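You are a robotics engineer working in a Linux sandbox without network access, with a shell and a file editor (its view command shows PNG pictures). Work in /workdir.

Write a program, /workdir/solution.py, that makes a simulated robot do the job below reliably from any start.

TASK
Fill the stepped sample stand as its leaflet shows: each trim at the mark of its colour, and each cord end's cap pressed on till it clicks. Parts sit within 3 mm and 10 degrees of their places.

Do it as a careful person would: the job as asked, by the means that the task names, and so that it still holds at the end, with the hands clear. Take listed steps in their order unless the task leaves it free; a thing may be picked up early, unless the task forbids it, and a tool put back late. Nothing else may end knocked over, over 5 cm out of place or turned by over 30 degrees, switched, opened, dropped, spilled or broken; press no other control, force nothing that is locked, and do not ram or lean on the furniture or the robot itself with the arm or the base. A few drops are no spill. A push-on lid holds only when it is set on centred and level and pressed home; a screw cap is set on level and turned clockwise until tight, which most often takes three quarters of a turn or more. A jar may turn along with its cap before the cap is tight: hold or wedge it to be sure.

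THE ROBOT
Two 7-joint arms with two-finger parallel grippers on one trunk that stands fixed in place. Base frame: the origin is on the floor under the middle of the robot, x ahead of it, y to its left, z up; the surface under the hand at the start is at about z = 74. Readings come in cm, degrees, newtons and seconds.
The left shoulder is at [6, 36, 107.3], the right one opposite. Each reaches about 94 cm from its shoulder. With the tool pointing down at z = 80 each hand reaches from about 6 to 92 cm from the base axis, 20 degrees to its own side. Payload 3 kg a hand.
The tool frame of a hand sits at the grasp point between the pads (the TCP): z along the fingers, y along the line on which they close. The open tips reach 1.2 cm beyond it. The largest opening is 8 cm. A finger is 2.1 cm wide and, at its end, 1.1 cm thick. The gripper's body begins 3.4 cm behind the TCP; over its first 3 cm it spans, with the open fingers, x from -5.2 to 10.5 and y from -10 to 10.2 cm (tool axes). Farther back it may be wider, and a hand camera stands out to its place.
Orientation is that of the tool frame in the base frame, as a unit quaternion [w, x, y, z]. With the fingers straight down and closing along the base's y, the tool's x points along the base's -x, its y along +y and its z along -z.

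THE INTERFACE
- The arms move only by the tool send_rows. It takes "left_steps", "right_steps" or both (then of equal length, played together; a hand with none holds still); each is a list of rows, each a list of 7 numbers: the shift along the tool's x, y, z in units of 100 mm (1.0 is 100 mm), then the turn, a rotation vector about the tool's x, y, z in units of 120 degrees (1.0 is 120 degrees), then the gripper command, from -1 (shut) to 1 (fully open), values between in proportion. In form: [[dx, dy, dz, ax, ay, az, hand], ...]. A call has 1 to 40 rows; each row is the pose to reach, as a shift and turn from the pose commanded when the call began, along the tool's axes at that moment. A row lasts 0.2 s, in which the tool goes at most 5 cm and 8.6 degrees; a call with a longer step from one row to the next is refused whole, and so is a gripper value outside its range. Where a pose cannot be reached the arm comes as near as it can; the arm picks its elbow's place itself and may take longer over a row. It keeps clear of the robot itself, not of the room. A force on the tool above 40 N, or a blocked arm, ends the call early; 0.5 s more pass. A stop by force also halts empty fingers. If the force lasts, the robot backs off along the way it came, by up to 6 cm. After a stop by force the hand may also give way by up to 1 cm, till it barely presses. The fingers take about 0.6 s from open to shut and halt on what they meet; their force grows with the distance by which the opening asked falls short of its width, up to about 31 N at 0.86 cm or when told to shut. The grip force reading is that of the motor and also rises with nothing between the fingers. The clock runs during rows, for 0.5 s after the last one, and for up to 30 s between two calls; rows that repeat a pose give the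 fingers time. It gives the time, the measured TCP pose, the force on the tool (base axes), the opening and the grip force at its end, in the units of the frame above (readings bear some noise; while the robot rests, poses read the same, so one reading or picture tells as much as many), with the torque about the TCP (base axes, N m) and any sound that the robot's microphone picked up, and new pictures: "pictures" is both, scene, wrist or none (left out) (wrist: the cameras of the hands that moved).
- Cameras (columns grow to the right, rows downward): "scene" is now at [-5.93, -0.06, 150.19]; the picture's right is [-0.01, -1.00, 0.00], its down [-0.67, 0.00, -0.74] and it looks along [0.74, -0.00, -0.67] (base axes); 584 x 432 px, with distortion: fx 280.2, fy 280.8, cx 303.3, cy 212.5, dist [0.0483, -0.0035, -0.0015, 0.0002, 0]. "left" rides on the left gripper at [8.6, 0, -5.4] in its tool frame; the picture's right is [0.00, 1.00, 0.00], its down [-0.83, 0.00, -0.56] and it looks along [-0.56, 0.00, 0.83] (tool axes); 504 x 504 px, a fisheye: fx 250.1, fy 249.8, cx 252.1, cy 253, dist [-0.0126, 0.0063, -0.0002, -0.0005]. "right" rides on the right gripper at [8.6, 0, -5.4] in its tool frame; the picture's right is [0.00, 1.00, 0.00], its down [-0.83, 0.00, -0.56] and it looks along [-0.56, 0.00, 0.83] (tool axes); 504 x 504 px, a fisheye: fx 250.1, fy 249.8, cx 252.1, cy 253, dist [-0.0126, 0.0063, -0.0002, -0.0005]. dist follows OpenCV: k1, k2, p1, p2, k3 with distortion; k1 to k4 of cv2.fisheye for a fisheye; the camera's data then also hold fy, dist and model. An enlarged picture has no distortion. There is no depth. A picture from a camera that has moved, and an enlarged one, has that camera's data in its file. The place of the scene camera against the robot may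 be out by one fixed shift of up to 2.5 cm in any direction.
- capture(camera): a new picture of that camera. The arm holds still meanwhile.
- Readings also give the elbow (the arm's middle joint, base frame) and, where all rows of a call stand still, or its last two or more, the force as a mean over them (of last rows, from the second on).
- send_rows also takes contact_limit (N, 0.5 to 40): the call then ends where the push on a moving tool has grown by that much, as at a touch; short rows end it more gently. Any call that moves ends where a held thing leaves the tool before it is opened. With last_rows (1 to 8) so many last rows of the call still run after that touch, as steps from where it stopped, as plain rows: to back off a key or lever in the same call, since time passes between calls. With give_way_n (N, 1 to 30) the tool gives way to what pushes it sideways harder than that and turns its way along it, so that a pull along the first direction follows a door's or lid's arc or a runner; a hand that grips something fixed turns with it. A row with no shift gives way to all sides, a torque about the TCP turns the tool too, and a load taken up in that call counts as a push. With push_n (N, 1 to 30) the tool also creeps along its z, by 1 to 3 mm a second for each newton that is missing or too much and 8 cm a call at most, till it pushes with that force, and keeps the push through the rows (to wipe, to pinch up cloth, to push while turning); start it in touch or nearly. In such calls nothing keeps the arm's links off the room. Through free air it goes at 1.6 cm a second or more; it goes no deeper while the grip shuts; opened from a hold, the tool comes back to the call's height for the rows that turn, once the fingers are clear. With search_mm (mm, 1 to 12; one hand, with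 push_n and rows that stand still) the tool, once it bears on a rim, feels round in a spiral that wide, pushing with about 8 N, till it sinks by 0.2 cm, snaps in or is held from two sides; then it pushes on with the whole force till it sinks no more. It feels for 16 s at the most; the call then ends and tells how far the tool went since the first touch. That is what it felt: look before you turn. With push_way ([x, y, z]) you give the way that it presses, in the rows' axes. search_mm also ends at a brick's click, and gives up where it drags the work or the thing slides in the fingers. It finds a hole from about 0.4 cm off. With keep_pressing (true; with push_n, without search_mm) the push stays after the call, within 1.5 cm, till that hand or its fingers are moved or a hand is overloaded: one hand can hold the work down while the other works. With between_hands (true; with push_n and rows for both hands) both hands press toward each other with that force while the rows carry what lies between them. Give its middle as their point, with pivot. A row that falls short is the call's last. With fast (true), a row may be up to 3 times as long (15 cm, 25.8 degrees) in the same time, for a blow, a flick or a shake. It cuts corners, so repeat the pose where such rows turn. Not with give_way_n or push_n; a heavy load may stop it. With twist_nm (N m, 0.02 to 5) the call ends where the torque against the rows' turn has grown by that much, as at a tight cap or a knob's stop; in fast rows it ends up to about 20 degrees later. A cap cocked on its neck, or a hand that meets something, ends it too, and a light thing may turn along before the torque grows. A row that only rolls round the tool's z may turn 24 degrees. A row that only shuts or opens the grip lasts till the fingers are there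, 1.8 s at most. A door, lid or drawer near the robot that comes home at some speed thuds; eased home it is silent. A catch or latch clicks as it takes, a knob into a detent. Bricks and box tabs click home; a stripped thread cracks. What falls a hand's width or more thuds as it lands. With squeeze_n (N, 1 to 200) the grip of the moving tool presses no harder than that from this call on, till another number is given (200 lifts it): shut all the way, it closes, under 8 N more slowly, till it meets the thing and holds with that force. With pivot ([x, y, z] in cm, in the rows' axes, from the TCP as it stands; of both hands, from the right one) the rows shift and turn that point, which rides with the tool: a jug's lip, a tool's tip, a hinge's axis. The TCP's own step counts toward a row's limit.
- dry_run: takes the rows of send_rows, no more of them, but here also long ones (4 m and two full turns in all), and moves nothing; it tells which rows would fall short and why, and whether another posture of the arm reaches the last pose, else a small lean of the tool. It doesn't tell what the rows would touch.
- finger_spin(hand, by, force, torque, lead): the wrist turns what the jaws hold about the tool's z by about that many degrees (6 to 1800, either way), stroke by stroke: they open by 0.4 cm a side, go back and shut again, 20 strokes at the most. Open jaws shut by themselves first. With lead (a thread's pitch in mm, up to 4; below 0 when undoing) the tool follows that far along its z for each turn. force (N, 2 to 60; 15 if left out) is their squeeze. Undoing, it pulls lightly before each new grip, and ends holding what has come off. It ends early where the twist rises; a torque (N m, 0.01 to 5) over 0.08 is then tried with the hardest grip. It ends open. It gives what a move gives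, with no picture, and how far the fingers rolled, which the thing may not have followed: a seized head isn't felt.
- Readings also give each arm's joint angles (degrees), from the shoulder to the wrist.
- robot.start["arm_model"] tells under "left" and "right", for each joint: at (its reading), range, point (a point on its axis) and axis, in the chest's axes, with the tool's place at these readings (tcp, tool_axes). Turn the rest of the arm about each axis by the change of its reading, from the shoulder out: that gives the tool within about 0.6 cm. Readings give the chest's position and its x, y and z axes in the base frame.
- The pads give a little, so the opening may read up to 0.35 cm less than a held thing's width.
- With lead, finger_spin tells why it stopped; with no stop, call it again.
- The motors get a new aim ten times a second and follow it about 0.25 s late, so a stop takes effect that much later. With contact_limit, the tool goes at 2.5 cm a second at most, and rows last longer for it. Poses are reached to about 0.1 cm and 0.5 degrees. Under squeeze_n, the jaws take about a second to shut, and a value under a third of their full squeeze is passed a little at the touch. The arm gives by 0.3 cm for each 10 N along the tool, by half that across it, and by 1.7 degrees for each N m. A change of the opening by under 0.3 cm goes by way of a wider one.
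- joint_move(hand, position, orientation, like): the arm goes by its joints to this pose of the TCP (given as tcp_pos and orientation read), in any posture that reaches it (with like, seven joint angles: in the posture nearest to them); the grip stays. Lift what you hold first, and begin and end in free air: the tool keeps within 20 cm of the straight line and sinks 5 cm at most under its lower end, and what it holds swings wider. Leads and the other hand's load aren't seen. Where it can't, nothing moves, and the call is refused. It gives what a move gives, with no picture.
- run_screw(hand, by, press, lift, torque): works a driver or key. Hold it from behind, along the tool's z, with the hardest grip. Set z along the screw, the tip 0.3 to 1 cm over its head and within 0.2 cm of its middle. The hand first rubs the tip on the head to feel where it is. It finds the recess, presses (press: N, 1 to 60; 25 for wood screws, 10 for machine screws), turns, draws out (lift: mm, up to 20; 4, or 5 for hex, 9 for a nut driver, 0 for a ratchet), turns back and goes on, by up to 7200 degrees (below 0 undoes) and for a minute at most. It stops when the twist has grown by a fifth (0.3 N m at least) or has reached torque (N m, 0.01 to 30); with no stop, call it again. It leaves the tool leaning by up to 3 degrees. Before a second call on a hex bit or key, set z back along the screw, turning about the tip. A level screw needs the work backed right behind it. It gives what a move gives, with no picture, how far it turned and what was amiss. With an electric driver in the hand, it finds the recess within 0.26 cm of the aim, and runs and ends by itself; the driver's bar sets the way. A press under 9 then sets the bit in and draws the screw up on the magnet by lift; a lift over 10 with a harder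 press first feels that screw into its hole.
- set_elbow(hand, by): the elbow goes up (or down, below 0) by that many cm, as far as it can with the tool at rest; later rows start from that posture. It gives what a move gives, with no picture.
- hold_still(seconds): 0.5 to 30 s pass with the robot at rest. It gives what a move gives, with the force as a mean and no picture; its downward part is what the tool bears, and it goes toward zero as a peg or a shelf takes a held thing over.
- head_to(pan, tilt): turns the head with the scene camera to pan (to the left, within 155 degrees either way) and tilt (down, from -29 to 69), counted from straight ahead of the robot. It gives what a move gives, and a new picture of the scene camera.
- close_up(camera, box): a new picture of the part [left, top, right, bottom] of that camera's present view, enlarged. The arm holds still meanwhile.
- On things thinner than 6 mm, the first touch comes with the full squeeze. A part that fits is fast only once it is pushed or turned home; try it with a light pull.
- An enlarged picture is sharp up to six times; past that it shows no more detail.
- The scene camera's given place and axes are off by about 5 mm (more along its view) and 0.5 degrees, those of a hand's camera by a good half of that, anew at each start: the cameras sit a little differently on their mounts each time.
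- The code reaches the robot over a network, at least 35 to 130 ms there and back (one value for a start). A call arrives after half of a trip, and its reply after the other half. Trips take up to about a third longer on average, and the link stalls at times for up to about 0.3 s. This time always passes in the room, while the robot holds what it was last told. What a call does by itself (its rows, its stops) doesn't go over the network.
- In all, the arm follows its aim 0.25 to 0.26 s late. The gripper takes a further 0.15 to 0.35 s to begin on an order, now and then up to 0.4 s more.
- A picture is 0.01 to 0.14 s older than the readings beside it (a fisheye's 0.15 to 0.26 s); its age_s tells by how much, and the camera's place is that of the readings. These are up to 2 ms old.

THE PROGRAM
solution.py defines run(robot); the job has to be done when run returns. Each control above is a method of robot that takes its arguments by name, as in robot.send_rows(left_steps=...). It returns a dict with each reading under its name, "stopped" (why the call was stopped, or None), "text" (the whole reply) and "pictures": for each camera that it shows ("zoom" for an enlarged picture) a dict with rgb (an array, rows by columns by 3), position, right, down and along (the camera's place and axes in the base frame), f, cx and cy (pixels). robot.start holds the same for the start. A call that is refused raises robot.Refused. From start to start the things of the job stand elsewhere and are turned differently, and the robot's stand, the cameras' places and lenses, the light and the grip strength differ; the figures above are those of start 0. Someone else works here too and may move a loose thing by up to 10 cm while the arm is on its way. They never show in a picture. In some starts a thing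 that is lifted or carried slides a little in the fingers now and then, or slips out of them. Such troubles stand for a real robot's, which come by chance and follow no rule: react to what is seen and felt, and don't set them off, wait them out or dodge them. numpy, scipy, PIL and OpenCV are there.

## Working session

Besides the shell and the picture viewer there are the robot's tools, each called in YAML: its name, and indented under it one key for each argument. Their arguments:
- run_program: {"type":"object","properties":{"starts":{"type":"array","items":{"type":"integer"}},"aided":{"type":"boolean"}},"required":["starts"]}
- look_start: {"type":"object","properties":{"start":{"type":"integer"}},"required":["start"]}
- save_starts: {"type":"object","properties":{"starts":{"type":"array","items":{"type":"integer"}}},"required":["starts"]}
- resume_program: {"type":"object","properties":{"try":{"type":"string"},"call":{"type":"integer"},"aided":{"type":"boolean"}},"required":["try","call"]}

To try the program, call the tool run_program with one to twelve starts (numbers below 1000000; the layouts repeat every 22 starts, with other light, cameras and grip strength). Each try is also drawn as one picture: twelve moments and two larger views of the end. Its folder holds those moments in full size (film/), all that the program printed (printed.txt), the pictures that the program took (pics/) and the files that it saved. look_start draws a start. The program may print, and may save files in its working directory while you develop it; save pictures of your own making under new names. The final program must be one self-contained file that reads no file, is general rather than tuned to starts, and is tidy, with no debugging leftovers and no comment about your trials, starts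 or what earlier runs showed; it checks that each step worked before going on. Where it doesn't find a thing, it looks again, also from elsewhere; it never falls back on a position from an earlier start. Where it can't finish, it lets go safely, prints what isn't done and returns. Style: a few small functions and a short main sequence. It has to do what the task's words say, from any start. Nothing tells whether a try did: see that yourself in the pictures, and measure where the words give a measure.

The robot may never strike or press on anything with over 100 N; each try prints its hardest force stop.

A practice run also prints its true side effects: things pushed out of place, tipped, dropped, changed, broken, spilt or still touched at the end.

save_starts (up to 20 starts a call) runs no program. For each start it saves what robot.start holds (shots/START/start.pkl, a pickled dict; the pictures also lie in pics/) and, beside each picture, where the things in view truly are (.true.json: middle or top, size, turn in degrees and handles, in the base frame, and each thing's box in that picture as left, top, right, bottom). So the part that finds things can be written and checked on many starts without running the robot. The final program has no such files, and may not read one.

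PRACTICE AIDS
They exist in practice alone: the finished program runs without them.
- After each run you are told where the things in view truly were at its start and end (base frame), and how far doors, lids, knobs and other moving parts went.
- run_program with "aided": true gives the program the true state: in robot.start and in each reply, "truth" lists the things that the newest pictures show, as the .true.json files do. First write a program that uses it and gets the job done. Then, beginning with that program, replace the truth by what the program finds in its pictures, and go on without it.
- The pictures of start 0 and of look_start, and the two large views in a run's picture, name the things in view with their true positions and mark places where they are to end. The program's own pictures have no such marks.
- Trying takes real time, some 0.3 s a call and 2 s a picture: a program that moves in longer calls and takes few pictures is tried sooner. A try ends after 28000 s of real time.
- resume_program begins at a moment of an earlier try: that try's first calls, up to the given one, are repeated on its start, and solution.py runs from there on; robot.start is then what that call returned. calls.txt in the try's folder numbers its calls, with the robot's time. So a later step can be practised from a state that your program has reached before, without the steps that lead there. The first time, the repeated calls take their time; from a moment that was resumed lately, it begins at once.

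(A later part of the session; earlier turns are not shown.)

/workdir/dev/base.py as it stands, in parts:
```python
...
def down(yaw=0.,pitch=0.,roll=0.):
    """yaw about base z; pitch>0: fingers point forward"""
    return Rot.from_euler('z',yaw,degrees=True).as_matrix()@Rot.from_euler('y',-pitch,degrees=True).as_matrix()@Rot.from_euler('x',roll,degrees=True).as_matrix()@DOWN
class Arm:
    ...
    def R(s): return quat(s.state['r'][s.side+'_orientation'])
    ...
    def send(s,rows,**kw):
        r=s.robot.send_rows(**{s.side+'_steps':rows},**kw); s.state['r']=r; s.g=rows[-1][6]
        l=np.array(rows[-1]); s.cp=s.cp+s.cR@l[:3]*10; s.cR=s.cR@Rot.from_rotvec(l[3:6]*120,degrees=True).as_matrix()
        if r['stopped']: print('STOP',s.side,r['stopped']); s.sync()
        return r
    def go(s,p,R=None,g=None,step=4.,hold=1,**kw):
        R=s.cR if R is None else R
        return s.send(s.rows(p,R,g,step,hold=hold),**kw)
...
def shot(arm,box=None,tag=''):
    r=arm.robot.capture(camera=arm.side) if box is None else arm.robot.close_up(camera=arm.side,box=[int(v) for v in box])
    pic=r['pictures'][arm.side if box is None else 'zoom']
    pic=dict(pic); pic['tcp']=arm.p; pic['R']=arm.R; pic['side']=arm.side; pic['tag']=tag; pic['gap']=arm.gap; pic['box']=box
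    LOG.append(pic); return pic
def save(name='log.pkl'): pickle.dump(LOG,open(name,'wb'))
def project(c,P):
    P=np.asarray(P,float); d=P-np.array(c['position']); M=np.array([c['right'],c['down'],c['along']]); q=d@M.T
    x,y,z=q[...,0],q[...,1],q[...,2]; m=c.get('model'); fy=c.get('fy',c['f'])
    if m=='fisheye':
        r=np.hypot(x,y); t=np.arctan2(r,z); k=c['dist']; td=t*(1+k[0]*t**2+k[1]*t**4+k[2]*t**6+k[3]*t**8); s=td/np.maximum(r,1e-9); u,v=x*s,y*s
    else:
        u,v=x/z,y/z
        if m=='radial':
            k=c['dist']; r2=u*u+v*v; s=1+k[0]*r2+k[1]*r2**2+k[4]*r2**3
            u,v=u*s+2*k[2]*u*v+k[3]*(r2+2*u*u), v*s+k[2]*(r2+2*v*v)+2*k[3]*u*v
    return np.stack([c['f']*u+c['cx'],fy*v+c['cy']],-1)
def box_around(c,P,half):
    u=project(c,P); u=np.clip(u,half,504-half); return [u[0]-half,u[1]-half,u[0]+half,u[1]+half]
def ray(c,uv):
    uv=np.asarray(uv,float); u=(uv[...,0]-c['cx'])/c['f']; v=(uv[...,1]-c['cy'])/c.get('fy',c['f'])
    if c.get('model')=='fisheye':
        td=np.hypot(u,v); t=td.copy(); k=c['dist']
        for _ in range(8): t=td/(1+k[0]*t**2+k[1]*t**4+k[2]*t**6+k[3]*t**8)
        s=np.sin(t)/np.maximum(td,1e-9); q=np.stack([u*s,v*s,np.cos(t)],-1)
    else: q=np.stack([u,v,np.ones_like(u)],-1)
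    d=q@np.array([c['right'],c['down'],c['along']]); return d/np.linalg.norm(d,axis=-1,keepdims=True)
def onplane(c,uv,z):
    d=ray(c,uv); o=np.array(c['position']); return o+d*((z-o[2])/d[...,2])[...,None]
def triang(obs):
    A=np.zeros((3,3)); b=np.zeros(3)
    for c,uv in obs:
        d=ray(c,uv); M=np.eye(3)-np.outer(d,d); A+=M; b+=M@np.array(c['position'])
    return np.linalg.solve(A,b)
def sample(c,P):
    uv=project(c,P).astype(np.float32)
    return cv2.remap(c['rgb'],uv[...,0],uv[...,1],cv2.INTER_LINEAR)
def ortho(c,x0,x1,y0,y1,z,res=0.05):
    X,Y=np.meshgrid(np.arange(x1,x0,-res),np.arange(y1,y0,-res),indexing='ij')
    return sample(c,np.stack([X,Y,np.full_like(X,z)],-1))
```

```bash
cd /workdir; grep -v '^\(left\|right\|chest\|head\)_\?' runs/004_start0/printed.txt | sed 's/array//g' | cut -c1-260; cat runs/004_start0/calls.txt | sed -n 1,14p
cat > /tmp/b.py <<'E'
import sys; sys.path.insert(0,'/workdir/dev')
from base import *
from scipy.optimize import least_squares
LOG=pickle.load(open('runs/004_start0/log.pkl','rb'))
M=np.array([[75.55,y,75.1] for y in (14.1,9.3,4.5,-0.6,-5.4,-10.3)]+[[81.8,y,76.6] for y in (10.9,2.5,-6.4)]+[[87.3,y,78.2] for y in (12.9,6.5,-0.4,-8.1)])
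def cent(c,P):
    g=np.arange(-1.8,1.801,0.04); h=np.arange(-0.9,0.901,0.04)
    X,Y=np.meshgrid(h,g,indexing='ij'); Q=P+np.stack([X,Y,0*X],-1)
    uv=project(c,Q)
    if uv.min()<2 or uv.max()>501: return None
    im=sample(c,Q).astype(float)
    bg=np.median(np.vstack([im[:,0],im[:,-1]]),0); fg=np.median(im[18:28,35:55].reshape(-1,3),0)
    if np.linalg.norm(fg-bg)<30: return None
    a=(im-bg)@(fg-bg)/((fg-bg)@(fg-bg)); m=(a>0.5).astype(np.uint8)
    n,l,s,ce=cv2.connectedComponentsWithStats(m); k=l[22,45]
    if k==0: return None
    m=l==k; 
    return Q[m].mean(0), m.sum()*0.0016, np.sqrt(12*Q[m].var(0))[:2]
def corr(c,e):
    A=np.array([c['right'],c['down'],c['along']]); d=dict(c)
    d['position']=np.array(c['position'])+e[:3]@A
    B=Rot.from_rotvec(e[3:6],degrees=True).as_matrix()@A
    d['right'],d['down'],d['along']=B; return d
E={'left':np.zeros(6),'right':np.zeros(6)}
for it in range(3):
    obs=[]
    for i,c in enumerate(LOG):
        cc=corr(c,E[c['side']])
        for j,P in enumerate(M):
            r=cent(cc,P)
            if r is not None and abs(r[2][0]-1)<0.15 and abs(r[2][1]-2.2)<0.12: obs.append((i,j,project(cc,r[0]),c['f']/np.linalg.norm(P-c['position'])))
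    def res(x):
        e={'left':x[:6],'right':x[6:12]}; P=x[12:].reshape(-1,3); cs=[corr(c,e[c['side']]) for c in LOG]
        return np.concatenate([(project(cs[i],P[j])-u)/s for i,j,u,s in obs])
    o=least_squares(res,np.r_[E['left'],E['right'],M.ravel()],loss='soft_l1',f_scale=0.03)
    E={'left':o.x[:6],'right':o.x[6:12]}; M=o.x[12:].reshape(-1,3); r=o.fun.reshape(-1,2)
    print(len(obs),np.sqrt((r**2).mean()),E)
print(M.round(3))
I=np.array([o[0] for o in obs])
for i in np.unique(I): print(i,LOG[i]['side'],LOG[i]['box'] is None,(I==i).sum(),r[I==i].mean(0).round(3),r[I==i].std(0).round(3))
pickle.dump((E,M),open('/tmp/ba.pkl','wb'))
E
python /tmp/b.py
```

```text
(([ 0.01,  0.27, -0.01]), ([-0.11,  0.  ,  0.  ]))
(([ 0.07, -0.09, -0.11]), ([-0.11,  0.23,  0.  ])) (([ 0.09, -0.05, -0.17]), ([0., 0., 0.])) (([ 0.1 , -0.05, -0.16]), ([0., 0., 0.])) [ 0.2 -0.2  0.7] [18.8, 39.1, 5.2, 84.2, -3.9, 56.9, 25.0]
(([-0.04,  0.12,  0.12]), ([0.  , 0.11, 0.  ])) (([-0.05,  0.08,  0.07]), ([0., 0., 0.])) (([-0.05,  0.08,  0.07]), ([0., 0., 0.])) [-0.4  0.2 -0.2] [18.7, 49.7, 4.7, 71.4, -4.1, 59.0, 23.8]
(([-0.07, -0.06, -0.07]), ([0.09, 0.14, 0.29])) (([-0.03, -0.12, -0.03]), ([ 0.  ,  0.  , -0.04])) (([-0.04, -0.12, -0.03]), ([ 0.  ,  0.  , -0.04])) [-0.9 -0.2  0.2] [7.9, 41.6, 8.3, 83.1, -6.7, 55.7, -7.1]
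(([-0.06,  0.08,  0.18]), ([-0.26, -0.06, -0.08])) (([-0.02,  0.03,  0.19]), ([-0.15, -0.07,  0.07])) (([-0.02,  0.03,  0.19]), ([-0.15, -0.07,  0.07])) [-1.9 -0.4 -0.4] [32.8, 44.0, -3.5, 79.8, -7.7, 50.8, 59.9]
(([ 0.08, -0.07,  0.04]), ([-0.19, -0.27,  0.28])) (([ 0.09, -0.05,  0.05]), ([-0.19, -0.27,  0.04])) (([ 0.09, -0.05,  0.05]), ([-0.19, -0.27,  0.04])) [-0.2 -1.1  0.4] [22.9, 46.2, 9.1, 84.8, -9.0, 49.6, 15.0]
(([0.07, 0.22, 0.12]), ([ 0.05,  0.04, -0.06])) (([0.17, 0.13, 0.11]), ([ 0.08, -0.09, -0.04])) (([0.17, 0.13, 0.11]), ([ 0.08, -0.09, -0.04])) [ 0.5 -0.7 -0.2] [18.7, 49.8, 5.9, 80.3, -12.1, 25.4, 11.4]
(([0.05, 0.  , 0.22]), ([-0.01,  0.07,  0.01])) (([ 0.08, -0.02,  0.17]), ([-0.07,  0.22,  0.03])) (([ 0.08, -0.01,  0.17]), ([-0.07,  0.22,  0.03])) [-0.4 -0.1 -1.2] [17.9, 47.0, 0.4, 63.2, 9.0, 74.7, 60.5]
(([-0.13,  0.1 ,  0.04]), ([0.21, 0.1 , 0.05])) (([-0.12,  0.09,  0.05]), ([ 0.21,  0.1 , -0.1 ])) (([-0.12,  0.09,  0.04]), ([ 0.21,  0.1 , -0.1 ])) [0.5 0.6 0.2] [8.3, 40.5, 12.2, 85.5, -9.4, 55.1, -26.8]
(([0.05, 0.12, 0.01]), ([ 0.05, -0.16, -0.33])) (([0.05, 0.11, 0.04]), ([ 0.07, -0.26, -0.2 ])) (([0.05, 0.11, 0.04]), ([ 0.07, -0.26, -0.2 ])) [-0.8  0.  -0.1] [26.3, 43.0, -2.2, 79.4, -13.4, 64.5, 31.4]
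(([-0.09,  0.01, -0.05]), ([-0.07,  0.1 ,  0.13])) (([-0.05,  0.03,  0.06]), ([-0.07,  0.1 ,  0.13])) (([-0.05,  0.03,  0.05]), ([-0.07,  0.1 ,  0.13])) [-0.5  0.   0.8] [9.1, 37.4, 11.8, 92.7, 9.8, 46.3, 11.7]
t: 44.3
[89, -1, 80.5] (23, 0, 0) right hand would fall short: row 1 (row 1: the arm is stretched; short by 9.6 cm and 12.0 degrees; no clear posture reaches the last pose from here)
[89, -1, 80.5] (23, 30, 0) right hand would fall short: row 1 (row 1: the arm is stretched; short by 2.3 cm and 4.0 degrees; no clear posture reaches the last pose from here)
[89, -1, 80.5] (23, 45, 0) every row is in reach
[89, -1, 80.5] (23, 55, 0) every row is in reach
[89, -8, 80.5] (18, 30, 0) every row is in reach
[89, -8, 80.5] (0, 30, 0) every row is in reach
(([-0.27, -0.02, -0.07]), ([0.11, 0.11, 0.  ])) (([-0.22,  0.03, -0.09]), ([0., 0., 0.])) (([-0.21,  0.04, -0.09]), ([0., 0., 0.])) [-0.4 -0.2  0.3] [18.8, 38.6, 5.4, 85.1, -4.0, 56.6, 25.2]
(([ 0.09,  0.13, -0.08]), ([0.  , 0.11, 0.  ])) (([ 0.05,  0.12, -0.1 ]), ([0., 0., 0.])) (([ 0.05,  0.12, -0.1 ]), ([0., 0., 0.])) [ 0.7 -0.1  0.2] [18.5, 49.9, 4.7, 71.3, -4.2, 59.0, 23.7]
(([-0.05,  0.15, -0.32]), ([ 0.09, -0.14,  0.04])) (([-0.06,  0.13, -0.32]), ([ 0.09, -0.14,  0.04])) (([-0.06,  0.13, -0.32]), ([ 0.09, -0.14,  0.04])) [ 0.4 -0.8  0.7] [7.8, 41.8, 8.4, 83.3, -6.9, 55.3, -6.9]
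(([ 0.06, -0.06, -0.14]), ([-0.21, -0.16,  0.26])) (([ 0.03, -0.07, -0.18]), ([-0.12,  0.11, -0.09])) (([ 0.03, -0.07, -0.18]), ([-0.12,  0.11, -0.09])) [-0.3 -0.8  0.3] [32.5, 44.4, -3.3, 79.7, -7.5, 50.3, 59.8]
(([-0.03, -0.02, -0.15]), ([ 0.07, -0.25, -0.15])) (([-0.02, -0.02, -0.14]), ([ 0.07, -0.25,  0.08])) (([-0.02, -0.02, -0.14]), ([ 0.07, -0.25,  0.08])) [0.  0.4 0. ] [22.8, 46.2, 9.3, 85.0, -9.0, 49.3, 15.2]
(([-0.17,  0.2 , -0.27]), ([0.19, 0.11, 0.1 ])) (([-0.2 ,  0.16, -0.27]), ([0.19, 0.11, 0.1 ])) (([-0.2 ,  0.16, -0.27]), ([0.19, 0.11, 0.1 ])) [ 0.5  0.1 -0.6] [18.5, 49.4, 5.9, 81.5, -12.4, 24.8, 11.5]
(([-0.19,  0.02, -0.06]), ([0.25, 0.18, 0.33])) (([-0.17,  0.01, -0.04]), ([0.23, 0.16, 0.07])) (([-0.17, -0.  , -0.03]), ([0.23, 0.16, 0.07])) [ 0.4  0.3 -0.7] [18.0, 46.4, 0.4, 64.5, 8.8, 74.0, 60.6]
(([-0.04, -0.08,  0.09]), ([ 0.2 ,  0.16, -0.05])) (([-0.04, -0.05,  0.09]), ([0.2 , 0.16, 0.1 ])) (([-0.04, -0.05,  0.09]), ([0.2 , 0.16, 0.1 ])) [ 0.1 -0.7  0.7] [8.5, 40.6, 12.1, 85.2, -9.8, 55.5, -26.5]
(([ 0.06, -0.11,  0.03]), ([-0.07,  0.18,  0.37])) (([ 0.07, -0.12,  0.02]), ([-0.07,  0.21,  0.14])) (([ 0.07, -0.12,  0.03]), ([-0.07,  0.21,  0.14])) [0.  0.4 0. ] [26.1, 43.2, -1.9, 79.0, -13.3, 64.9, 31.2]
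(([-0.02, -0.01,  0.02]), ([-0.06, -0.2 ,  0.26])) (([0.02, 0.04, 0.05]), ([ 0.05, -0.2 ,  0.26])) (([0.02, 0.04, 0.04]), ([ 0.05, -0.2 ,  0.26])) [0.1 0.4 0.5] [9.0, 37.3, 11.9, 92.9, 9.8, 45.8, 11.8]
t: 91.9
[89, -1, 80.5] (23, 0, 0) left hand would fall short: row 1 (row 1: the arm is stretched; short by 9.6 cm and 12.0 degrees; no clear posture reaches the last pose from here)
[89, -1, 80.5] (23, 30, 0) left hand would fall short: row 1 (row 1: the arm is stretched; short by 2.3 cm and 4.0 degrees; no clear posture reaches the last pose from here)
[89, -1, 80.5] (23, 45, 0) every row is in reach
[89, -1, 80.5] (23, 55, 0) every row is in reach
[89, -8, 80.5] (18, 30, 0) every row is in reach
[89, -8, 80.5] (0, 30, 0) every row is in reach
1 1.8 s send_rows
2 3.3 s send_rows
3 4.1 s send_rows
4 5.5 s send_rows
5 5.5 s capture
6 5.6 s close_up
7 5.7 s close_up
8 5.8 s close_up
9 5.9 s close_up
10 6.9 s send_rows
11 7.6 s send_rows
12 9.0 s send_rows
13 9.1 s capture
14 9.2 s close_up
243 0.03269249144391159 {'left': array([-0.10383533, -0.45178558, -0.03400092,  0.00059467, -0.0097354 ,
       -0.17089747]), 'right': array([ 0.10287273, -0.31020097, -0.62545086,  0.25552761,  0.48245506,
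        0.23146969])}
304 0.03057103153470089 {'left': array([-0.08012354, -0.44481771, -0.03464597, -0.05310056,  0.03667313,
       -0.16152119]), 'right': array([ 0.13469295, -0.31961817, -0.68045292,  0.32287358,  0.55179718,
        0.28980497])}
308 0.03101366852366253 {'left': array([-0.06027648, -0.44576594, -0.02857139, -0.04357474,  0.07582863,
       -0.15592389]), 'right': array([ 0.13194881, -0.31569639, -0.68583401,  0.31777169,  0.53763956,
        0.28959283])}
[[ 75.031  14.026  75.442]
 [ 75.036   9.224  75.473]
 [ 75.035   4.414  75.485]
 [ 75.051  -0.801  75.464]
 [ 75.063  -5.586  75.491]
 [ 75.069 -10.382  75.502]
 [ 81.238  10.843  77.084]
 [ 81.246   2.419  77.087]
 [ 81.27   -6.566  77.099]
 [ 86.713  12.846  78.697]
 [ 86.723   6.432  78.698]
 [ 86.747  -0.589  78.68 ]
 [ 86.766  -8.174  78.691]]
0 right True 12 [0.022 0.015] [0.016 0.011]
1 right False 3 [-0.041 -0.042] [0.002 0.006]
2 right False 5 [-0.036 -0.046] [0.013 0.011]
3 right False 1 [-0.035 -0.036] [0. 0.]
4 right False 3 [-0.035 -0.037] [0.006 0.002]
5 right True 12 [ 0.019 -0.003] [0.013 0.011]
6 right False 2 [-0.038 -0.052] [0.003 0.   ]
7 right False 5 [-0.029 -0.054] [0.021 0.01 ]
8 right False 1 [-0.03  -0.038] [0. 0.]
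9 right False 4 [-0.02  -0.041] [0.015 0.004]
10 right True 8 [0.019 0.026] [0.008 0.009]
11 right True 13 [-0.005  0.004] [0.016 0.012]
12 right False 3 [-0.063 -0.054] [0.01  0.005]
13 right False 2 [-0.044 -0.035] [0.005 0.012]
14 right False 2 [-0.063 -0.049] [0.007 0.004]
15 right False 3 [-0.042 -0.033] [0.016 0.004]
16 right True 9 [0.027 0.005] [0.015 0.012]
17 right False 2 [-0.028 -0.037] [0.004 0.001]
18 right False 2 [-0.028 -0.038] [0.005 0.   ]
20 right False 2 [-0.027 -0.04 ] [0.009 0.006]
21 right True 13 [0.047 0.048] [0.025 0.022]
22 right True 13 [ 0.001 -0.009] [0.014 0.013]
23 right True 10 [0.028 0.038] [0.016 0.014]
24 right True 11 [-0.027  0.019] [0.011 0.012]
25 right True 13 [0.034 0.014] [0.017 0.007]
26 left True 12 [0.02  0.003] [0.011 0.009]
27 left False 3 [-0.033 -0.063] [0.017 0.006]
28 left False 3 [-0.038 -0.047] [0.006 0.003]
29 left False 1 [ 0.011 -0.043] [0. 0.]
30 left False 3 [-0.053 -0.067] [0.005 0.005]
31 left True 12 [0.002 0.017] [0.009 0.011]
32 left False 3 [-0.036 -0.015] [0.007 0.005]
33 left False 2 [-0.04  -0.009] [0.    0.011]
34 left False 1 [-0.038 -0.014] [0. 0.]
35 left False 1 [-0.045 -0.022] [0. 0.]
36 left True 10 [ 0.031 -0.012] [0.012 0.005]
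37 left True 13 [0.017 0.001] [0.016 0.012]
38 left False 3 [-0.034 -0.043] [0.005 0.002]
39 left False 3 [-0.043 -0.043] [0.004 0.005]
40 left False 2 [-0.044 -0.051] [0.001 0.008]
41 left False 4 [-0.037 -0.042] [0.009 0.005]
42 left True 11 [-0.002  0.017] [0.016 0.011]
43 left False 1 [-0.018 -0.026] [0. 0.]
44 left False 2 [-0.055 -0.015] [0.015 0.003]
45 left False 1 [-0.059 -0.039] [0. 0.]
46 left False 1 [-0.067 -0.012] [0. 0.]
47 left True 13 [ 0.034 -0.019] [0.019 0.009]
48 left True 13 [-0.02   0.012] [0.012 0.011]
49 left True 11 [0.042 0.038] [0.016 0.007]
50 left True 12 [-0.005  0.011] [0.01 0.01]
51 left True 13 [0.014 0.027] [0.011 0.011]
```

```bash
cd /workdir; python - <<'E'
s=open('/tmp/b.py').read()
s=s.replace("P=x[12:].reshape(-1,3)","P=x[16:].reshape(-1,3)").replace("(project(cs[i],P[j])-u)/s","(project(cs[i],P[j])+(x[12:14] if LOG[i]['box'] is None else x[14:16])-u)/s").replace("np.r_[E['left'],E['right'],M.ravel()]","np.r_[E['left'],E['right'],0,0,0,0,M.ravel()]").replace("M=o.x[12:].reshape(-1,3)","M=o.x[16:].reshape(-1,3); print(o.x[12:16])").replace("range(3)","range(2)")
s=s.replace("for i in np.unique(I): print","for i in np.unique(I)[::3]: print")
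open('/tmp/b2.py','w').write(s)
s=s.replace("else x[14:16]","else x[12:14]*0-0.5").replace("(x[12:14] if","(x[12:14] if")
open('/tmp/b3.py','w').write(s)
E
python /tmp/b2.py; python /tmp/b3.py; python - <<'E'
import pickle
L=pickle.load(open('/workdir/runs/004_start0/log.pkl','rb'))
for c in L[:5]: print({k:v for k,v in c.items() if k not in('rgb','R')})
E
```

```text
[-0.16044925 -0.53660438  0.98397673  0.0125756 ]
243 0.021404993287872428 {'left': array([-0.1009565 , -0.44608655, -0.02611027, -0.15139206,  0.02770662,
       -0.16537508]), 'right': array([ 0.13343535, -0.3038751 , -0.64661712,  0.14799035,  0.57823614,
        0.30159368])}
[-0.13400868 -0.67035194  1.20689732 -0.62313854]
309 0.019984876883091772 {'left': array([-0.07111678, -0.45310925, -0.02131812, -0.17933512,  0.07125703,
       -0.16638276]), 'right': array([ 0.13431959, -0.31442483, -0.68678725,  0.16928588,  0.56657016,
        0.3057166 ])}
[[ 75.042  14.029  75.427]
 [ 75.041   9.217  75.45 ]
 [ 75.043   4.411  75.464]
 [ 75.051  -0.799  75.464]
 [ 75.056  -5.595  75.486]
 [ 75.06  -10.391  75.508]
 [ 81.252  10.831  77.043]
 [ 81.255   2.411  77.066]
 [ 81.263  -6.585  77.088]
 [ 86.75   12.839  78.645]
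 [ 86.753   6.427  78.661]
 [ 86.751  -0.578  78.68 ]
 [ 86.763  -8.171  78.691]]
0 right True 12 [0.004 0.003] [0.01  0.012]
3 right False 3 [-0.016 -0.003] [0.004 0.001]
6 right False 2 [-0.018 -0.023] [0.002 0.001]
9 right False 4 [ 0.012 -0.003] [0.005 0.003]
12 right False 3 [-0.032 -0.014] [0.007 0.006]
15 right False 3 [-0.021  0.005] [0.006 0.003]
18 right False 2 [ 0.015 -0.015] [0.009 0.003]
22 right True 13 [-0.012 -0.007] [0.008 0.009]
25 right True 13 [0.015 0.004] [0.008 0.003]
28 left False 2 [-0.004  0.001] [0. 0.]
31 left True 12 [-0.012  0.009] [0.007 0.011]
34 left False 1 [0.011 0.022] [0. 0.]
37 left True 13 [ 0.001 -0.013] [0.009 0.004]
40 left False 1 [-0.004 -0.007] [0. 0.]
43 left False 2 [0.011 0.023] [0.004 0.008]
46 left False 1 [-0.007  0.006] [0. 0.]
49 left True 10 [0.035 0.027] [0.009 0.012]
[-0.53995873 -0.67416505  0.55157123 -0.05429558]
243 0.021589227307057274 {'left': array([-0.10434147, -0.45256921, -0.02495816, -0.17290807,  0.10934033,
       -0.17242402]), 'right': array([ 0.12357216, -0.31477935, -0.64740639,  0.12899812,  0.65332547,
        0.29701383])}
[-0.57286196 -0.64074889  0.17438314 -0.52090097]
314 0.020535090436014286 {'left': array([-0.0855907 , -0.45150629, -0.02259713, -0.1789255 ,  0.14450281,
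       -0.1747276 ]), 'right': array([ 0.12327791, -0.31919587, -0.68904818,  0.18226668,  0.65153033,
        0.29479195])}
[[ 75.046  14.03   75.423]
 [ 75.043   9.213  75.446]
 [ 75.043   4.406  75.465]
 [ 75.048  -0.798  75.466]
 [ 75.054  -5.599  75.485]
 [ 75.056 -10.396  75.508]
 [ 81.252  10.831  77.041]
 [ 81.251   2.415  77.069]
 [ 81.263  -6.585  77.084]
 [ 86.748  12.84   78.642]
 [ 86.752   6.427  78.658]
 [ 86.749  -0.58   78.68 ]
 [ 86.768  -8.174  78.686]]
0 right True 12 [0.006 0.004] [0.009 0.012]
3 right False 2 [-0.026 -0.004] [0.001 0.006]
6 right False 2 [-0.008 -0.017] [0.    0.001]
9 right False 4 [ 0.006 -0.002] [0.014 0.014]
12 right False 3 [-0.032 -0.008] [0.008 0.003]
15 right False 3 [-0.016  0.006] [0.009 0.004]
18 right False 3 [ 0.006 -0.01 ] [0.007 0.003]
22 right True 13 [-0.015 -0.009] [0.009 0.011]
25 right True 13 [0.014 0.004] [0.008 0.004]
28 left False 3 [-0.001 -0.006] [0.006 0.001]
31 left True 12 [-0.011  0.009] [0.007 0.011]
34 left False 1 [0.005 0.011] [0. 0.]
37 left True 13 [ 0.003 -0.013] [0.009 0.004]
40 left False 1 [-0.007 -0.006] [0. 0.]
43 left False 1 [0.005 0.02 ] [0. 0.]
46 left False 2 [-0.004  0.011] [0.008 0.01 ]
49 left True 11 [0.037 0.028] [0.011 0.013]
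{'position': array([63.56, -8.06, 97.11]), 'right': array([ 8.e-04,  1.e+00, -6.e-04]), 'down': array([ 8.271e-01, -3.000e-04,  5.621e-01]), 'along': array([ 0.5621, -0.0009, -0.8271]), 'f': 250.1, 'cx': 252.1, 'cy': 253.0, 'fy': 249.8, 'dist': array([-0.0126,  0.0063, -0.0002, -0.0005]), 'model': 'fisheye', 'age_s': 0.193, 'tcp': array([72.1 , -8.05, 91.84]), 'side': 'right', 'tag': '', 'gap': 8.01, 'box': None}
{'position': array([63.56, -8.06, 97.11]), 'right': array([ 8.e-04,  1.e+00, -6.e-04]), 'down': array([ 8.271e-01, -3.000e-04,  5.621e-01]), 'along': array([ 0.5621, -0.0009, -0.8271]), 'f': 990.6, 'cx': 165.9, 'cy': 251.8, 'age_s': 0.183, 'tcp': array([72.1 , -8.05, 91.84]), 'side': 'right', 'tag': '', 'gap': 8.01, 'box': [np.float64(212.43508233572527), np.float64(193.74817184396184), np.float64(332.43508233572527), np.float64(313.7481718439618)]}
{'position': array([63.56, -8.06, 97.11]), 'right': array([ 8.e-04,  1.e+00, -5.e-04]), 'down': array([ 8.271e-01, -3.000e-04,  5.621e-01]), 'along': array([ 0.5621, -0.0009, -0.8271]), 'f': 683.9, 'cx': -226.7, 'cy': 251.8, 'age_s': 0.186, 'tcp': array([72.1 , -8.05, 91.84]), 'side': 'right', 'tag': '', 'gap': 8.01, 'box': [np.float64(332.09026652495544), np.float64(193.63090457462636), np.float64(452.09026652495544), np.float64(313.63090457462636)]}
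{'position': array([63.56, -8.06, 97.11]), 'right': array([ 8.e-04,  1.e+00, -5.e-04]), 'down': array([ 8.271e-01, -3.000e-04,  5.621e-01]), 'along': array([ 0.5621, -0.0009, -0.8271]), 'f': 898.7, 'cx': 179.5, 'cy': -43.7, 'age_s': 0.2, 'tcp': array([72.1 , -8.05, 91.84]), 'side': 'right', 'tag': '', 'gap': 8.01, 'box': [np.float64(209.58393013019548), np.float64(265.2245657328333), np.float64(329.5839301301955), np.float64(385.2245657328333)]}
{'position': array([63.56, -8.06, 97.11]), 'right': array([ 8.e-04,  1.e+00, -6.e-04]), 'down': array([ 8.271e-01, -3.000e-04,  5.621e-01]), 'along': array([ 0.5621, -0.0009, -0.8271]), 'f': 656.3, 'cx': -168.9, 'cy': 11.7, 'age_s': 0.18, 'tcp': array([72.1 , -8.05, 91.84]), 'side': 'right', 'tag': '', 'gap': 8.01, 'box': [np.float64(315.63188931006704), np.float64(259.258800292307), np.float64(435.63188931006704), np.float64(379.258800292307)]}
```

```bash
cd /workdir; python - <<'E'
s=open('dev/base.py').read()
s=s.replace("return np.stack([c['f']*u+c['cx'],fy*v+c['cy']],-1)","return np.stack([c['f']*u+c['cx']-.5,fy*v+c['cy']-.5],-1)")
s=s.replace("uv=np.asarray(uv,float); u=","uv=np.asarray(uv,float)+.5; u=")
s+='''
def corr(c,e):
    A=np.array([c['right'],c['down'],c['along']]); d=dict(c)
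    d['position']=np.array(c['position'])+e[:3]@A
    B=Rot.from_rotvec(e[3:6],degrees=True).as_matrix()@A
    d['right'],d['down'],d['along']=B; return d
def draw(im,c,P,col=(255,0,255),closed=True,sc=1):
    uv=(project(c,P)+.5)*sc-.5
    cv2.polylines(im,[np.round(uv*16).astype(np.int32)],closed,col,1,cv2.LINE_AA,4)
'''
open('dev/base.py','w').write(s)
s=open('/tmp/b.py').read()
s=s.replace("for i in np.unique(I): print","for i in np.unique(I)[:0]: print").replace("range(3)","range(2)")
s=s.replace("M=np.array([[75.55","M=np.array([-.5,0,.4])+np.array([[75.55")
s=s.replace("E={'left':np.zeros(6),'right':np.zeros(6)}","E=pickle.load(open('/tmp/ba.pkl','rb'))[0]")
open('/tmp/b.py','w').write(s)
E
python /tmp/b.py
cat > /tmp/c.py <<'E'
import sys; sys.path.insert(0,'/workdir/dev')
from base import *
E,M=pickle.load(open('/tmp/ba.pkl','rb'))
LOG=[corr(c,E[c['side']]) for c in pickle.load(open('runs/004_start0/log.pkl','rb'))]
def rect(x,y,a,b,z): return np.array([[x-a,y-b,z],[x+a,y-b,z],[x+a,y+b,z],[x-a,y+b,z]])
def circ(x,y,r,z): t=np.linspace(0,2*np.pi,40); return np.stack([x+r*np.cos(t),y+r*np.sin(t),z+0*t],1)
ims=[]
for i in (6,7,8,9,17,18):
    c=LOG[i]; im=cv2.resize(c['rgb'],None,fx=1.3,fy=1.3,interpolation=cv2.INTER_CUBIC); cv2.putText(im,str(i),(5,20),0,.6,(255,255,0)); ims.append(im)
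    cv2.imwrite(f'/tmp/z{i}.png',c['rgb'][...,::-1])
cv2.imwrite('/tmp/m.png',np.vstack([np.hstack(ims[:3]),np.hstack(ims[3:])])[...,::-1])
E
python /tmp/c.py
```

```text
308 0.02110216648942583 {'left': array([-0.07735876, -0.44424328, -0.02442194, -0.16084314,  0.15098528,
       -0.17730137]), 'right': array([ 0.12412065, -0.32025627, -0.68927764,  0.2181496 ,  0.6378708 ,
        0.2996364 ])}
316 0.020787463879389387 {'left': array([-0.08294792, -0.43890327, -0.02518561, -0.17090212,  0.14382021,
       -0.17466766]), 'right': array([ 0.12065204, -0.32070633, -0.68645605,  0.22085772,  0.63256366,
        0.2926177 ])}
[[ 75.048  14.025  75.428]
 [ 75.042   9.21   75.459]
 [ 75.045   4.406  75.469]
 [ 75.052  -0.804  75.467]
 [ 75.061  -5.601  75.486]
 [ 75.063 -10.396  75.507]
 [ 81.244  10.826  77.058]
 [ 81.251   2.411  77.079]
 [ 81.272  -6.588  77.086]
 [ 86.745  12.838  78.655]
 [ 86.75    6.424  78.669]
 [ 86.751  -0.587  78.682]
 [ 86.764  -8.177  78.695]]
```

View /tmp/m.png

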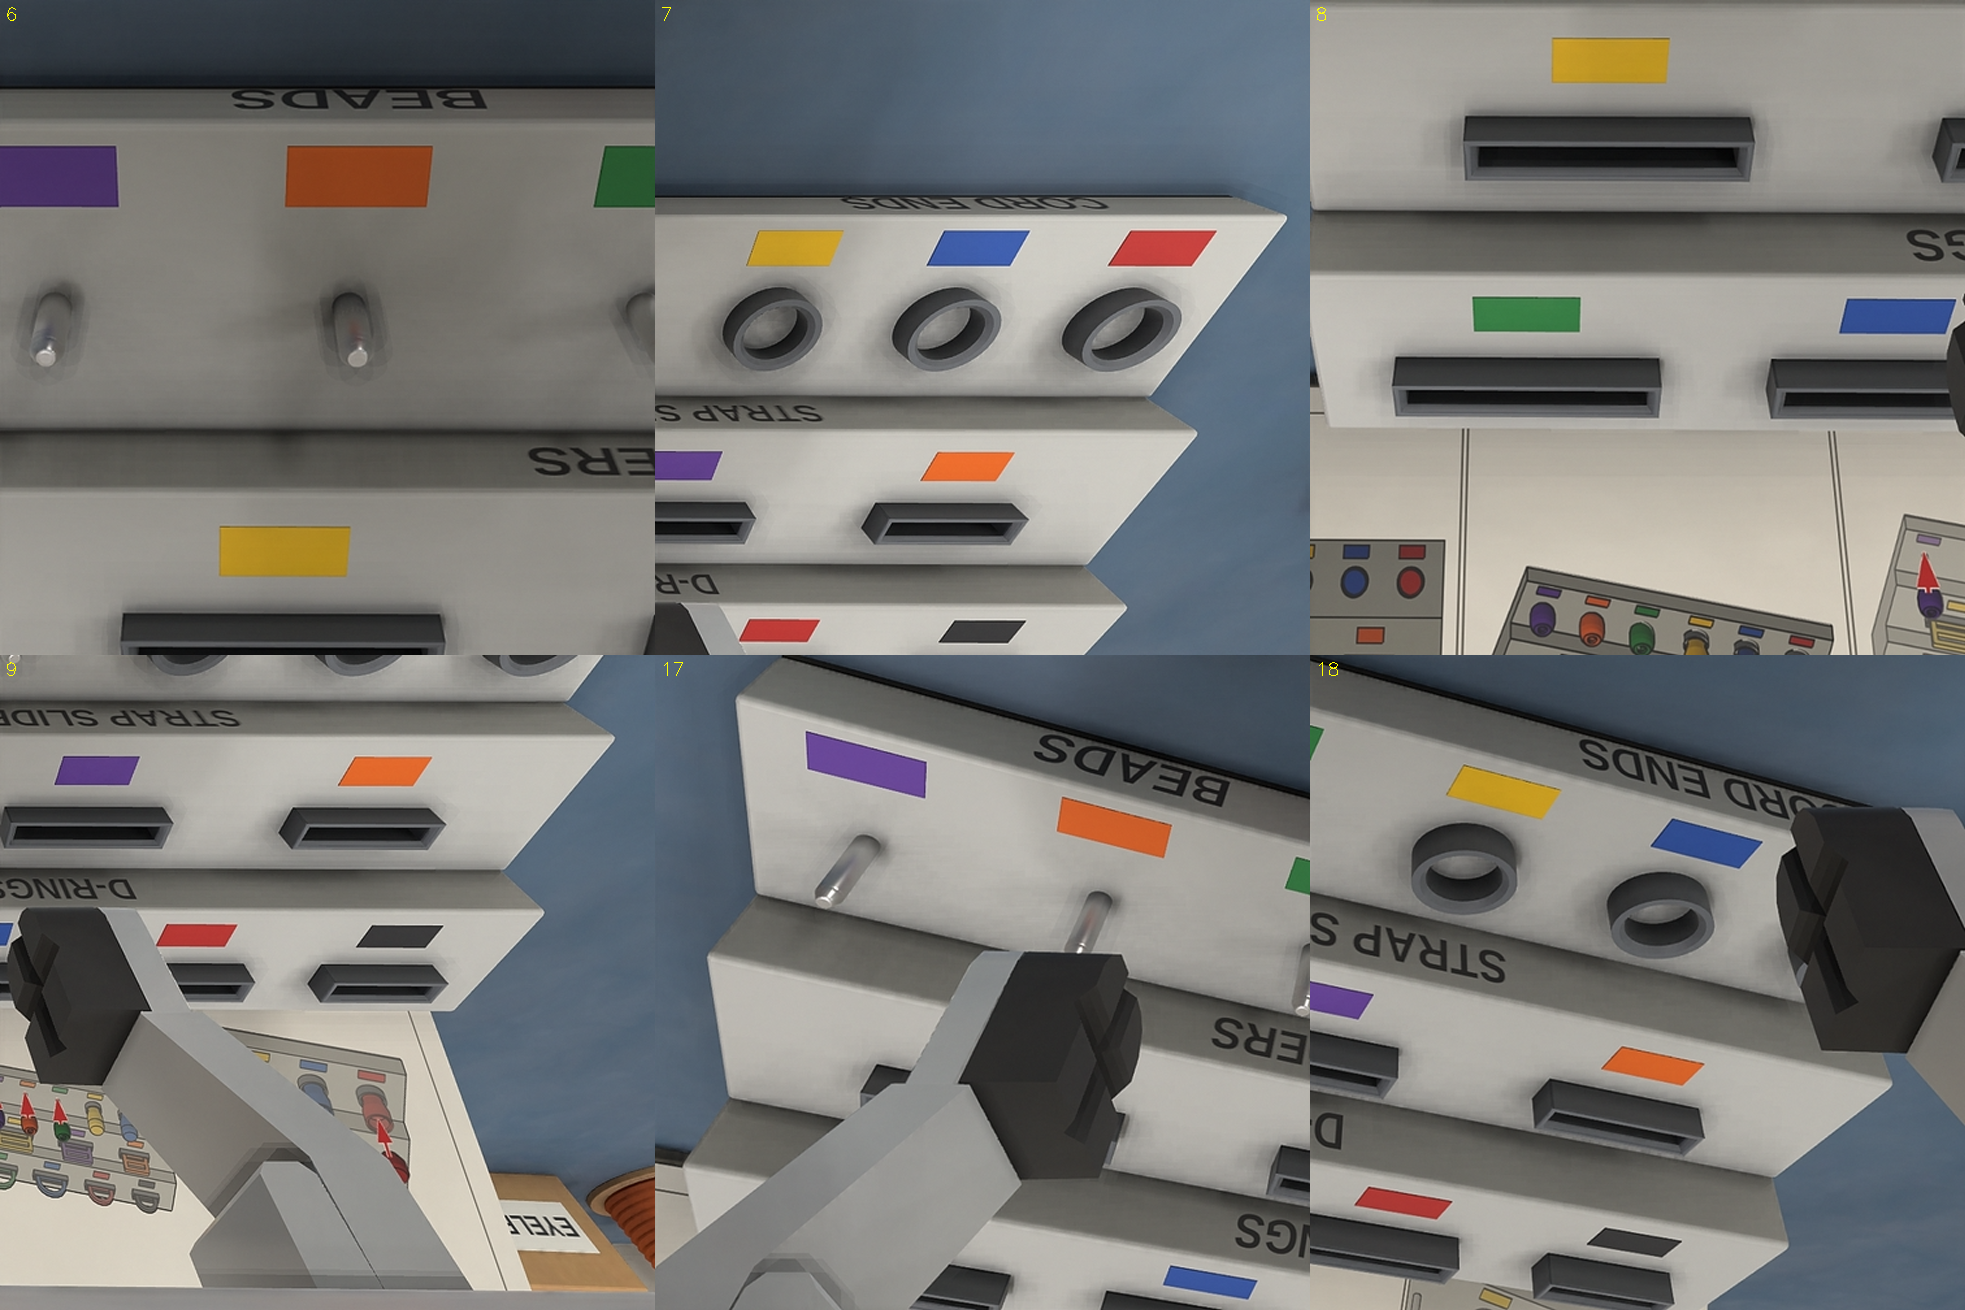

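```bash
cd /workdir; cat > /tmp/c.py <<'E'
import sys; sys.path.insert(0,'/workdir/dev')
from base import *
E,M=pickle.load(open('/tmp/ba.pkl','rb'))
LOG=[corr(c,E[c['side']]) for c in pickle.load(open('runs/004_start0/log.pkl','rb'))]
def px(x,y): return (np.array([x%655,y%655])+.5)/1.3-.5
def onx(c,uv,x):
    d=ray(c,uv); return c['position']+d*(x-c['position'][0])/d[0]
c=LOG[8]
for z,yb,yt,yk,xl,xr in((77.07,117,142,180,1465,1753),(78.67,358,386,417,1395,1661)):
    a=onplane(c,px(xl,yb),z); b=onplane(c,px(xr,yb),z); t=onx(c,px(xl,yt),a[0]); k=onplane(c,px(xl,yk),t[2]); print(a,b,t,k)
print('edges',onplane(c,px(1500,272),78.67),onplane(c,px(1500,211),77.07),onplane(c,px(1500,429),78.67),onplane(c,px(1330,427),78.67))
c=LOG[6]
print('pin base',onplane(c,px(349,292),75.47),onplane(c,px(333,308),75.47),onplane(c,px(367,308),75.47), 'front',onplane(c,px(349,121),75.47),onplane(c,px(349,431),75.47))
print('pin tip',triang([(LOG[6],px(45,355)),(LOG[17],px(823,901))]))
c=LOG[18]
for p in((1464,824),(1412,866),(1517,868)): print(onplane(c,px(*p),75.46))
for z in (76.2,76.3):
  for p in((1464,914),(1412,881),(1517,884),(1464,852)): print(onplane(c,px(*p),z))
ims=[]
for i,z in((7,76.27),(18,76.27),(33,76.27)):
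    ims.append(ortho(LOG[i],74,84,2.5,16.5,z,0.025))
cv2.imwrite('/tmp/m.png',np.hstack(ims)[...,::-1])
E
python /tmp/c.py
```

```text
[82.8184087  -9.37874592 77.07      ] [82.76429955 -3.68920311 77.07      ] [82.8184087  -9.33683665 77.75706204] [83.86854235 -9.37448244 77.75706204]
[ 88.35744931 -10.97959931  78.67      ] [88.2698889  -5.29683276 78.67      ] [ 88.35744931 -10.90520258  79.33863812] [ 89.47145315 -10.98353856  79.33863812]
edges [85.51366262 -8.67760149 78.67      ] [85.53311407 -8.7353893  77.07      ] [90.95208176 -8.77892935 78.67      ] [ 90.94140513 -12.63881625  78.67      ]
pin base [77.13404184 -5.578025   75.47      ] [77.43657457 -5.82137171 75.47      ] [77.43392454 -5.26331862 75.47      ] front [74.19418088 -5.76654585 75.47      ] [79.92647313 -5.39895819 75.47      ]
pin tip [ 77.32454728 -10.37941977  77.12070737]
[76.35386333  4.04109267 75.46      ]
[78.14550522  3.49517762 75.46      ]
[77.35681931  5.72020072 75.46      ]
[78.37272087  4.82135325 76.2       ]
[77.66149118  3.33028711 76.2       ]
[76.93582663  5.48199199 76.2       ]
[76.32345207  4.0071424  76.2       ]
[78.23171628  4.76237458 76.3       ]
[77.52577663  3.28239879 76.3       ]
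[76.80550947  5.41809958 76.3       ]
[76.19768968  3.95421973 76.3       ]
```

View /tmp/m.png

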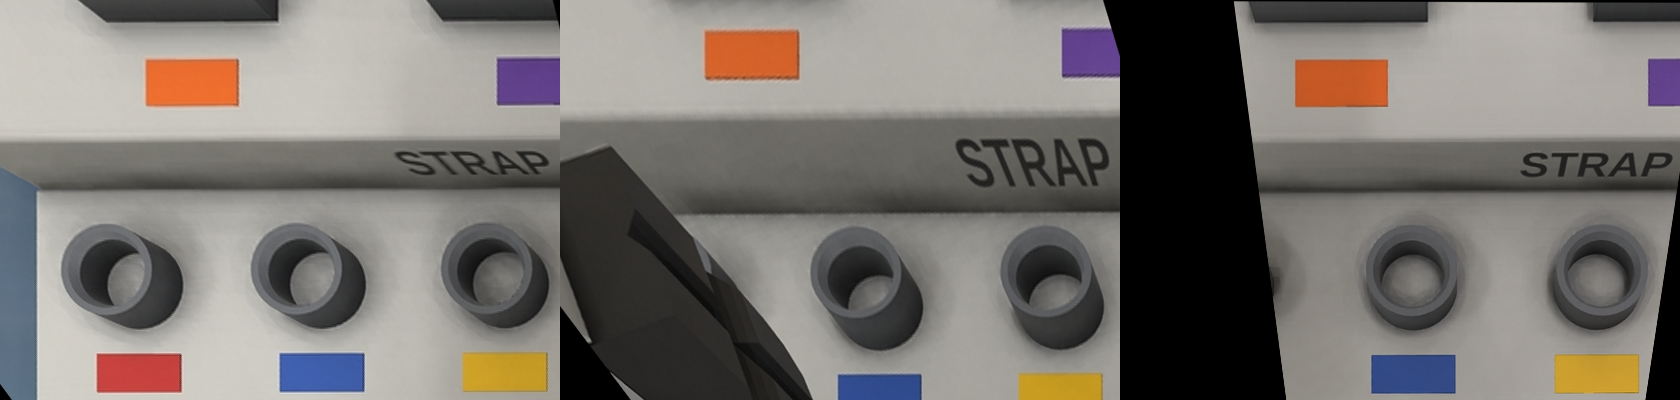

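```bash
cd /workdir; cat > /tmp/d.py <<'E'
import sys; sys.path.insert(0,'/workdir/dev')
from base import *
import json
MK=np.array([[0,v,75.48] for v in(12.2,7.4,2.6,-2.6,-7.4,-12.2)]+[[6.2,v,77.08] for v in(9,.6,-8.4)]+[[11.7,v,78.68] for v in(11,4.6,-2.4,-10)])
for s in range(20):
    d=pickle.load(open(f'shots/{s}/start.pkl','rb'))
    best=None
    X,Y,A=np.meshgrid(np.arange(66,86,.25),np.arange(-8,16,.4),np.radians(np.arange(-14,14.1,1.5)),indexing='ij')
    X,Y,A=X.ravel(),Y.ravel(),A.ravel(); tot=0
    for cam in('left','right'):
        c=d['pictures'][cam]; im=c['rgb'].astype(np.float32); sat=(im.max(2)-im.min(2))/(im.max(2)+20)
        def S(u,v,z):
            P=np.stack([X+np.cos(A)*u-np.sin(A)*v,Y+np.sin(A)*u+np.cos(A)*v,z+0*X],-1); uv=np.clip(np.round(project(c,P)),0,503).astype(int); return sat[uv[:,1],uv[:,0]]
        for u,v,z in MK: tot=tot+S(u,v,z)-np.maximum(S(u,v-1.9,z),S(u,v+1.9,z))
    k=tot.argmax(); x,y,a=X[k],Y[k],A[k]
    out=[]
    for u,v in [(13.8,v) for v in(11,4.6,-2.4,-10)]+[(8.3,v) for v in (9,.6,-8.4)]+[(2.3,v) for v in (12.2,2.6,-2.6)]:
        p=np.array([x+np.cos(a)*u-np.sin(a)*v,y+np.sin(a)*u+np.cos(a)*v]); out.append('%.0f/%.0f'%(np.hypot(*(p-[6,36])),np.hypot(*(p-[6,-36]))))
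    print(s,'%.1f %.1f %.1f %.1f'%(x,y,np.degrees(a),tot[k]),' '.join(out))
E
python /tmp/d.py
```

```text
0 75.5 2.4 -2.0 7.1 87/97 89/94 91/90 94/88 82/91 85/87 88/83 75/88 78/83 80/80
1 75.0 1.2 -0.5 7.6 86/96 88/93 91/90 94/87 82/90 85/86 89/82 75/87 78/82 81/79
2 75.0 1.6 -0.5 9.5 86/96 88/93 91/90 94/87 81/90 84/86 88/83 75/87 78/82 80/79
3 75.0 1.6 1.0 9.6 86/96 88/93 91/90 94/88 81/90 84/86 88/83 74/87 78/82 80/79
4 75.2 1.6 1.0 6.5 86/96 88/93 91/90 94/88 81/90 85/87 89/83 75/87 78/82 81/80
5 75.2 2.0 1.0 6.6 86/96 88/93 91/90 94/88 81/91 84/87 88/83 75/87 78/82 80/80
6 74.8 1.6 -0.5 5.0 86/96 88/93 90/90 94/87 81/90 84/86 88/82 75/87 78/82 80/79
7 75.0 2.0 -0.5 5.4 86/96 88/93 90/90 94/87 81/90 84/86 88/83 75/87 78/82 80/80
8 74.2 1.6 -0.5 5.5 85/95 87/92 90/89 93/86 81/90 84/86 88/82 74/86 77/81 80/79
9 74.8 2.0 -0.5 6.6 86/96 88/93 90/90 94/87 81/90 84/86 88/82 74/87 78/82 80/79
10 75.0 1.6 -0.5 5.3 86/96 88/93 91/90 94/87 81/90 84/86 88/83 75/87 78/82 80/79
11 74.8 1.6 -0.5 7.5 86/96 88/93 90/90 94/87 81/90 84/86 88/82 75/87 78/82 80/79
12 75.0 2.0 -0.5 7.8 86/96 88/93 90/90 94/87 81/90 84/86 88/83 75/87 78/82 80/80
13 75.0 2.4 -0.5 7.8 86/96 88/93 90/90 94/87 81/91 84/87 88/83 75/88 78/82 80/80
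14 75.2 1.2 -0.5 8.7 87/96 88/93 91/90 94/87 82/90 85/86 89/83 75/87 78/82 81/79
15 75.2 1.6 -0.5 9.5 86/96 88/93 91/90 94/87 82/91 85/86 89/83 75/87 78/82 81/80
16 75.2 2.0 -0.5 8.0 86/96 88/93 91/90 94/88 82/91 84/87 88/83 75/87 78/82 80/80
17 75.2 2.4 -0.5 10.2 86/97 88/94 91/90 94/88 81/91 84/87 88/83 75/88 78/82 80/80
18 74.8 1.6 1.0 9.2 86/96 88/93 90/90 94/87 81/90 84/86 88/83 74/87 78/82 80/79
19 75.0 1.6 -0.5 9.2 86/96 88/93 91/90 94/87 81/90 84/86 88/83 75/87 78/82 80/79
```

```bash
cd /workdir; cat >> dev/base.py <<'E'
FLIP=np.diag([-1.,-1.,1.])
def spin(A,deg):
    n=int(np.ceil(abs(deg)/22)); return A.send([[0,0,0,0,0,deg*k/n/120,A.g] for k in range(1,n+1)])
E
cat > solution.py <<'E'
import sys; sys.path.insert(0,'/workdir/dev')
from base import *
def run(robot):
    st={'r':robot.start}
    L=Arm(robot,'left',st); R=Arm(robot,'right',st)
    R.go([60,-10,95],down(),g=-0.2)
    L.go([60,28,100],down(-90,35))
    c=shot(L); shot(L,box_around(c,[58,-10,100],60))
    L.go([60,40,100],down())
    R.go([60,-10,95],down(90))
    L.go([60,28,100],down(-90,35))
    c=shot(L); shot(L,box_around(c,[60,-10,100],60))
    L.go([60,30,95],down())
    R.go([60,-30,95],down())
    print(spin(L,180)['text']); spin(R,-180)
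    print(st['r']['right_joint angles'])
    for p in ([60,32,77.2],[73,41,77.2],[69,35,77.2],[83,27,77.2],[87,33,77.2],[77,38,77.2]):
      for yaw in (-40,-30,-20,25):
        for pitch in (25,42):
            rows=L.rows(p,down(yaw,pitch)@FLIP,step=400,turn=400)
            print(p,yaw,pitch,robot.dry_run(left_steps=rows)['text'][-120:])
    for A,p,pitch in ((L,[88.6,12.8,81],25),(L,[88.6,6.4,81],35),(L,[83.1,-6.6,79.4],42),(L,[88.6,-.6,81],55),(R,[88.6,-.6,81],45),(R,[88.6,-.6,81],50),(R,[88.6,-.6,83],50),(R,[88.6,-8.2,81],35)):
        rows=A.rows(p,down(0,pitch)@FLIP,step=400,turn=400)
        print(A.side,p,pitch,robot.dry_run(**{A.side+'_steps':rows})['text'][-120:])
    R.go([75,-10,92],down(0,45)@FLIP); c=shot(R)
    R.go([80,0,88],down(0,50)@FLIP); c=shot(R); print(st['r']['right_joint angles'])
    L.go([68,32,84],down(21,30)@FLIP); c=shot(L); print(st['r']['left_joint angles'])
    save()
E
```

```text
(no output)
```

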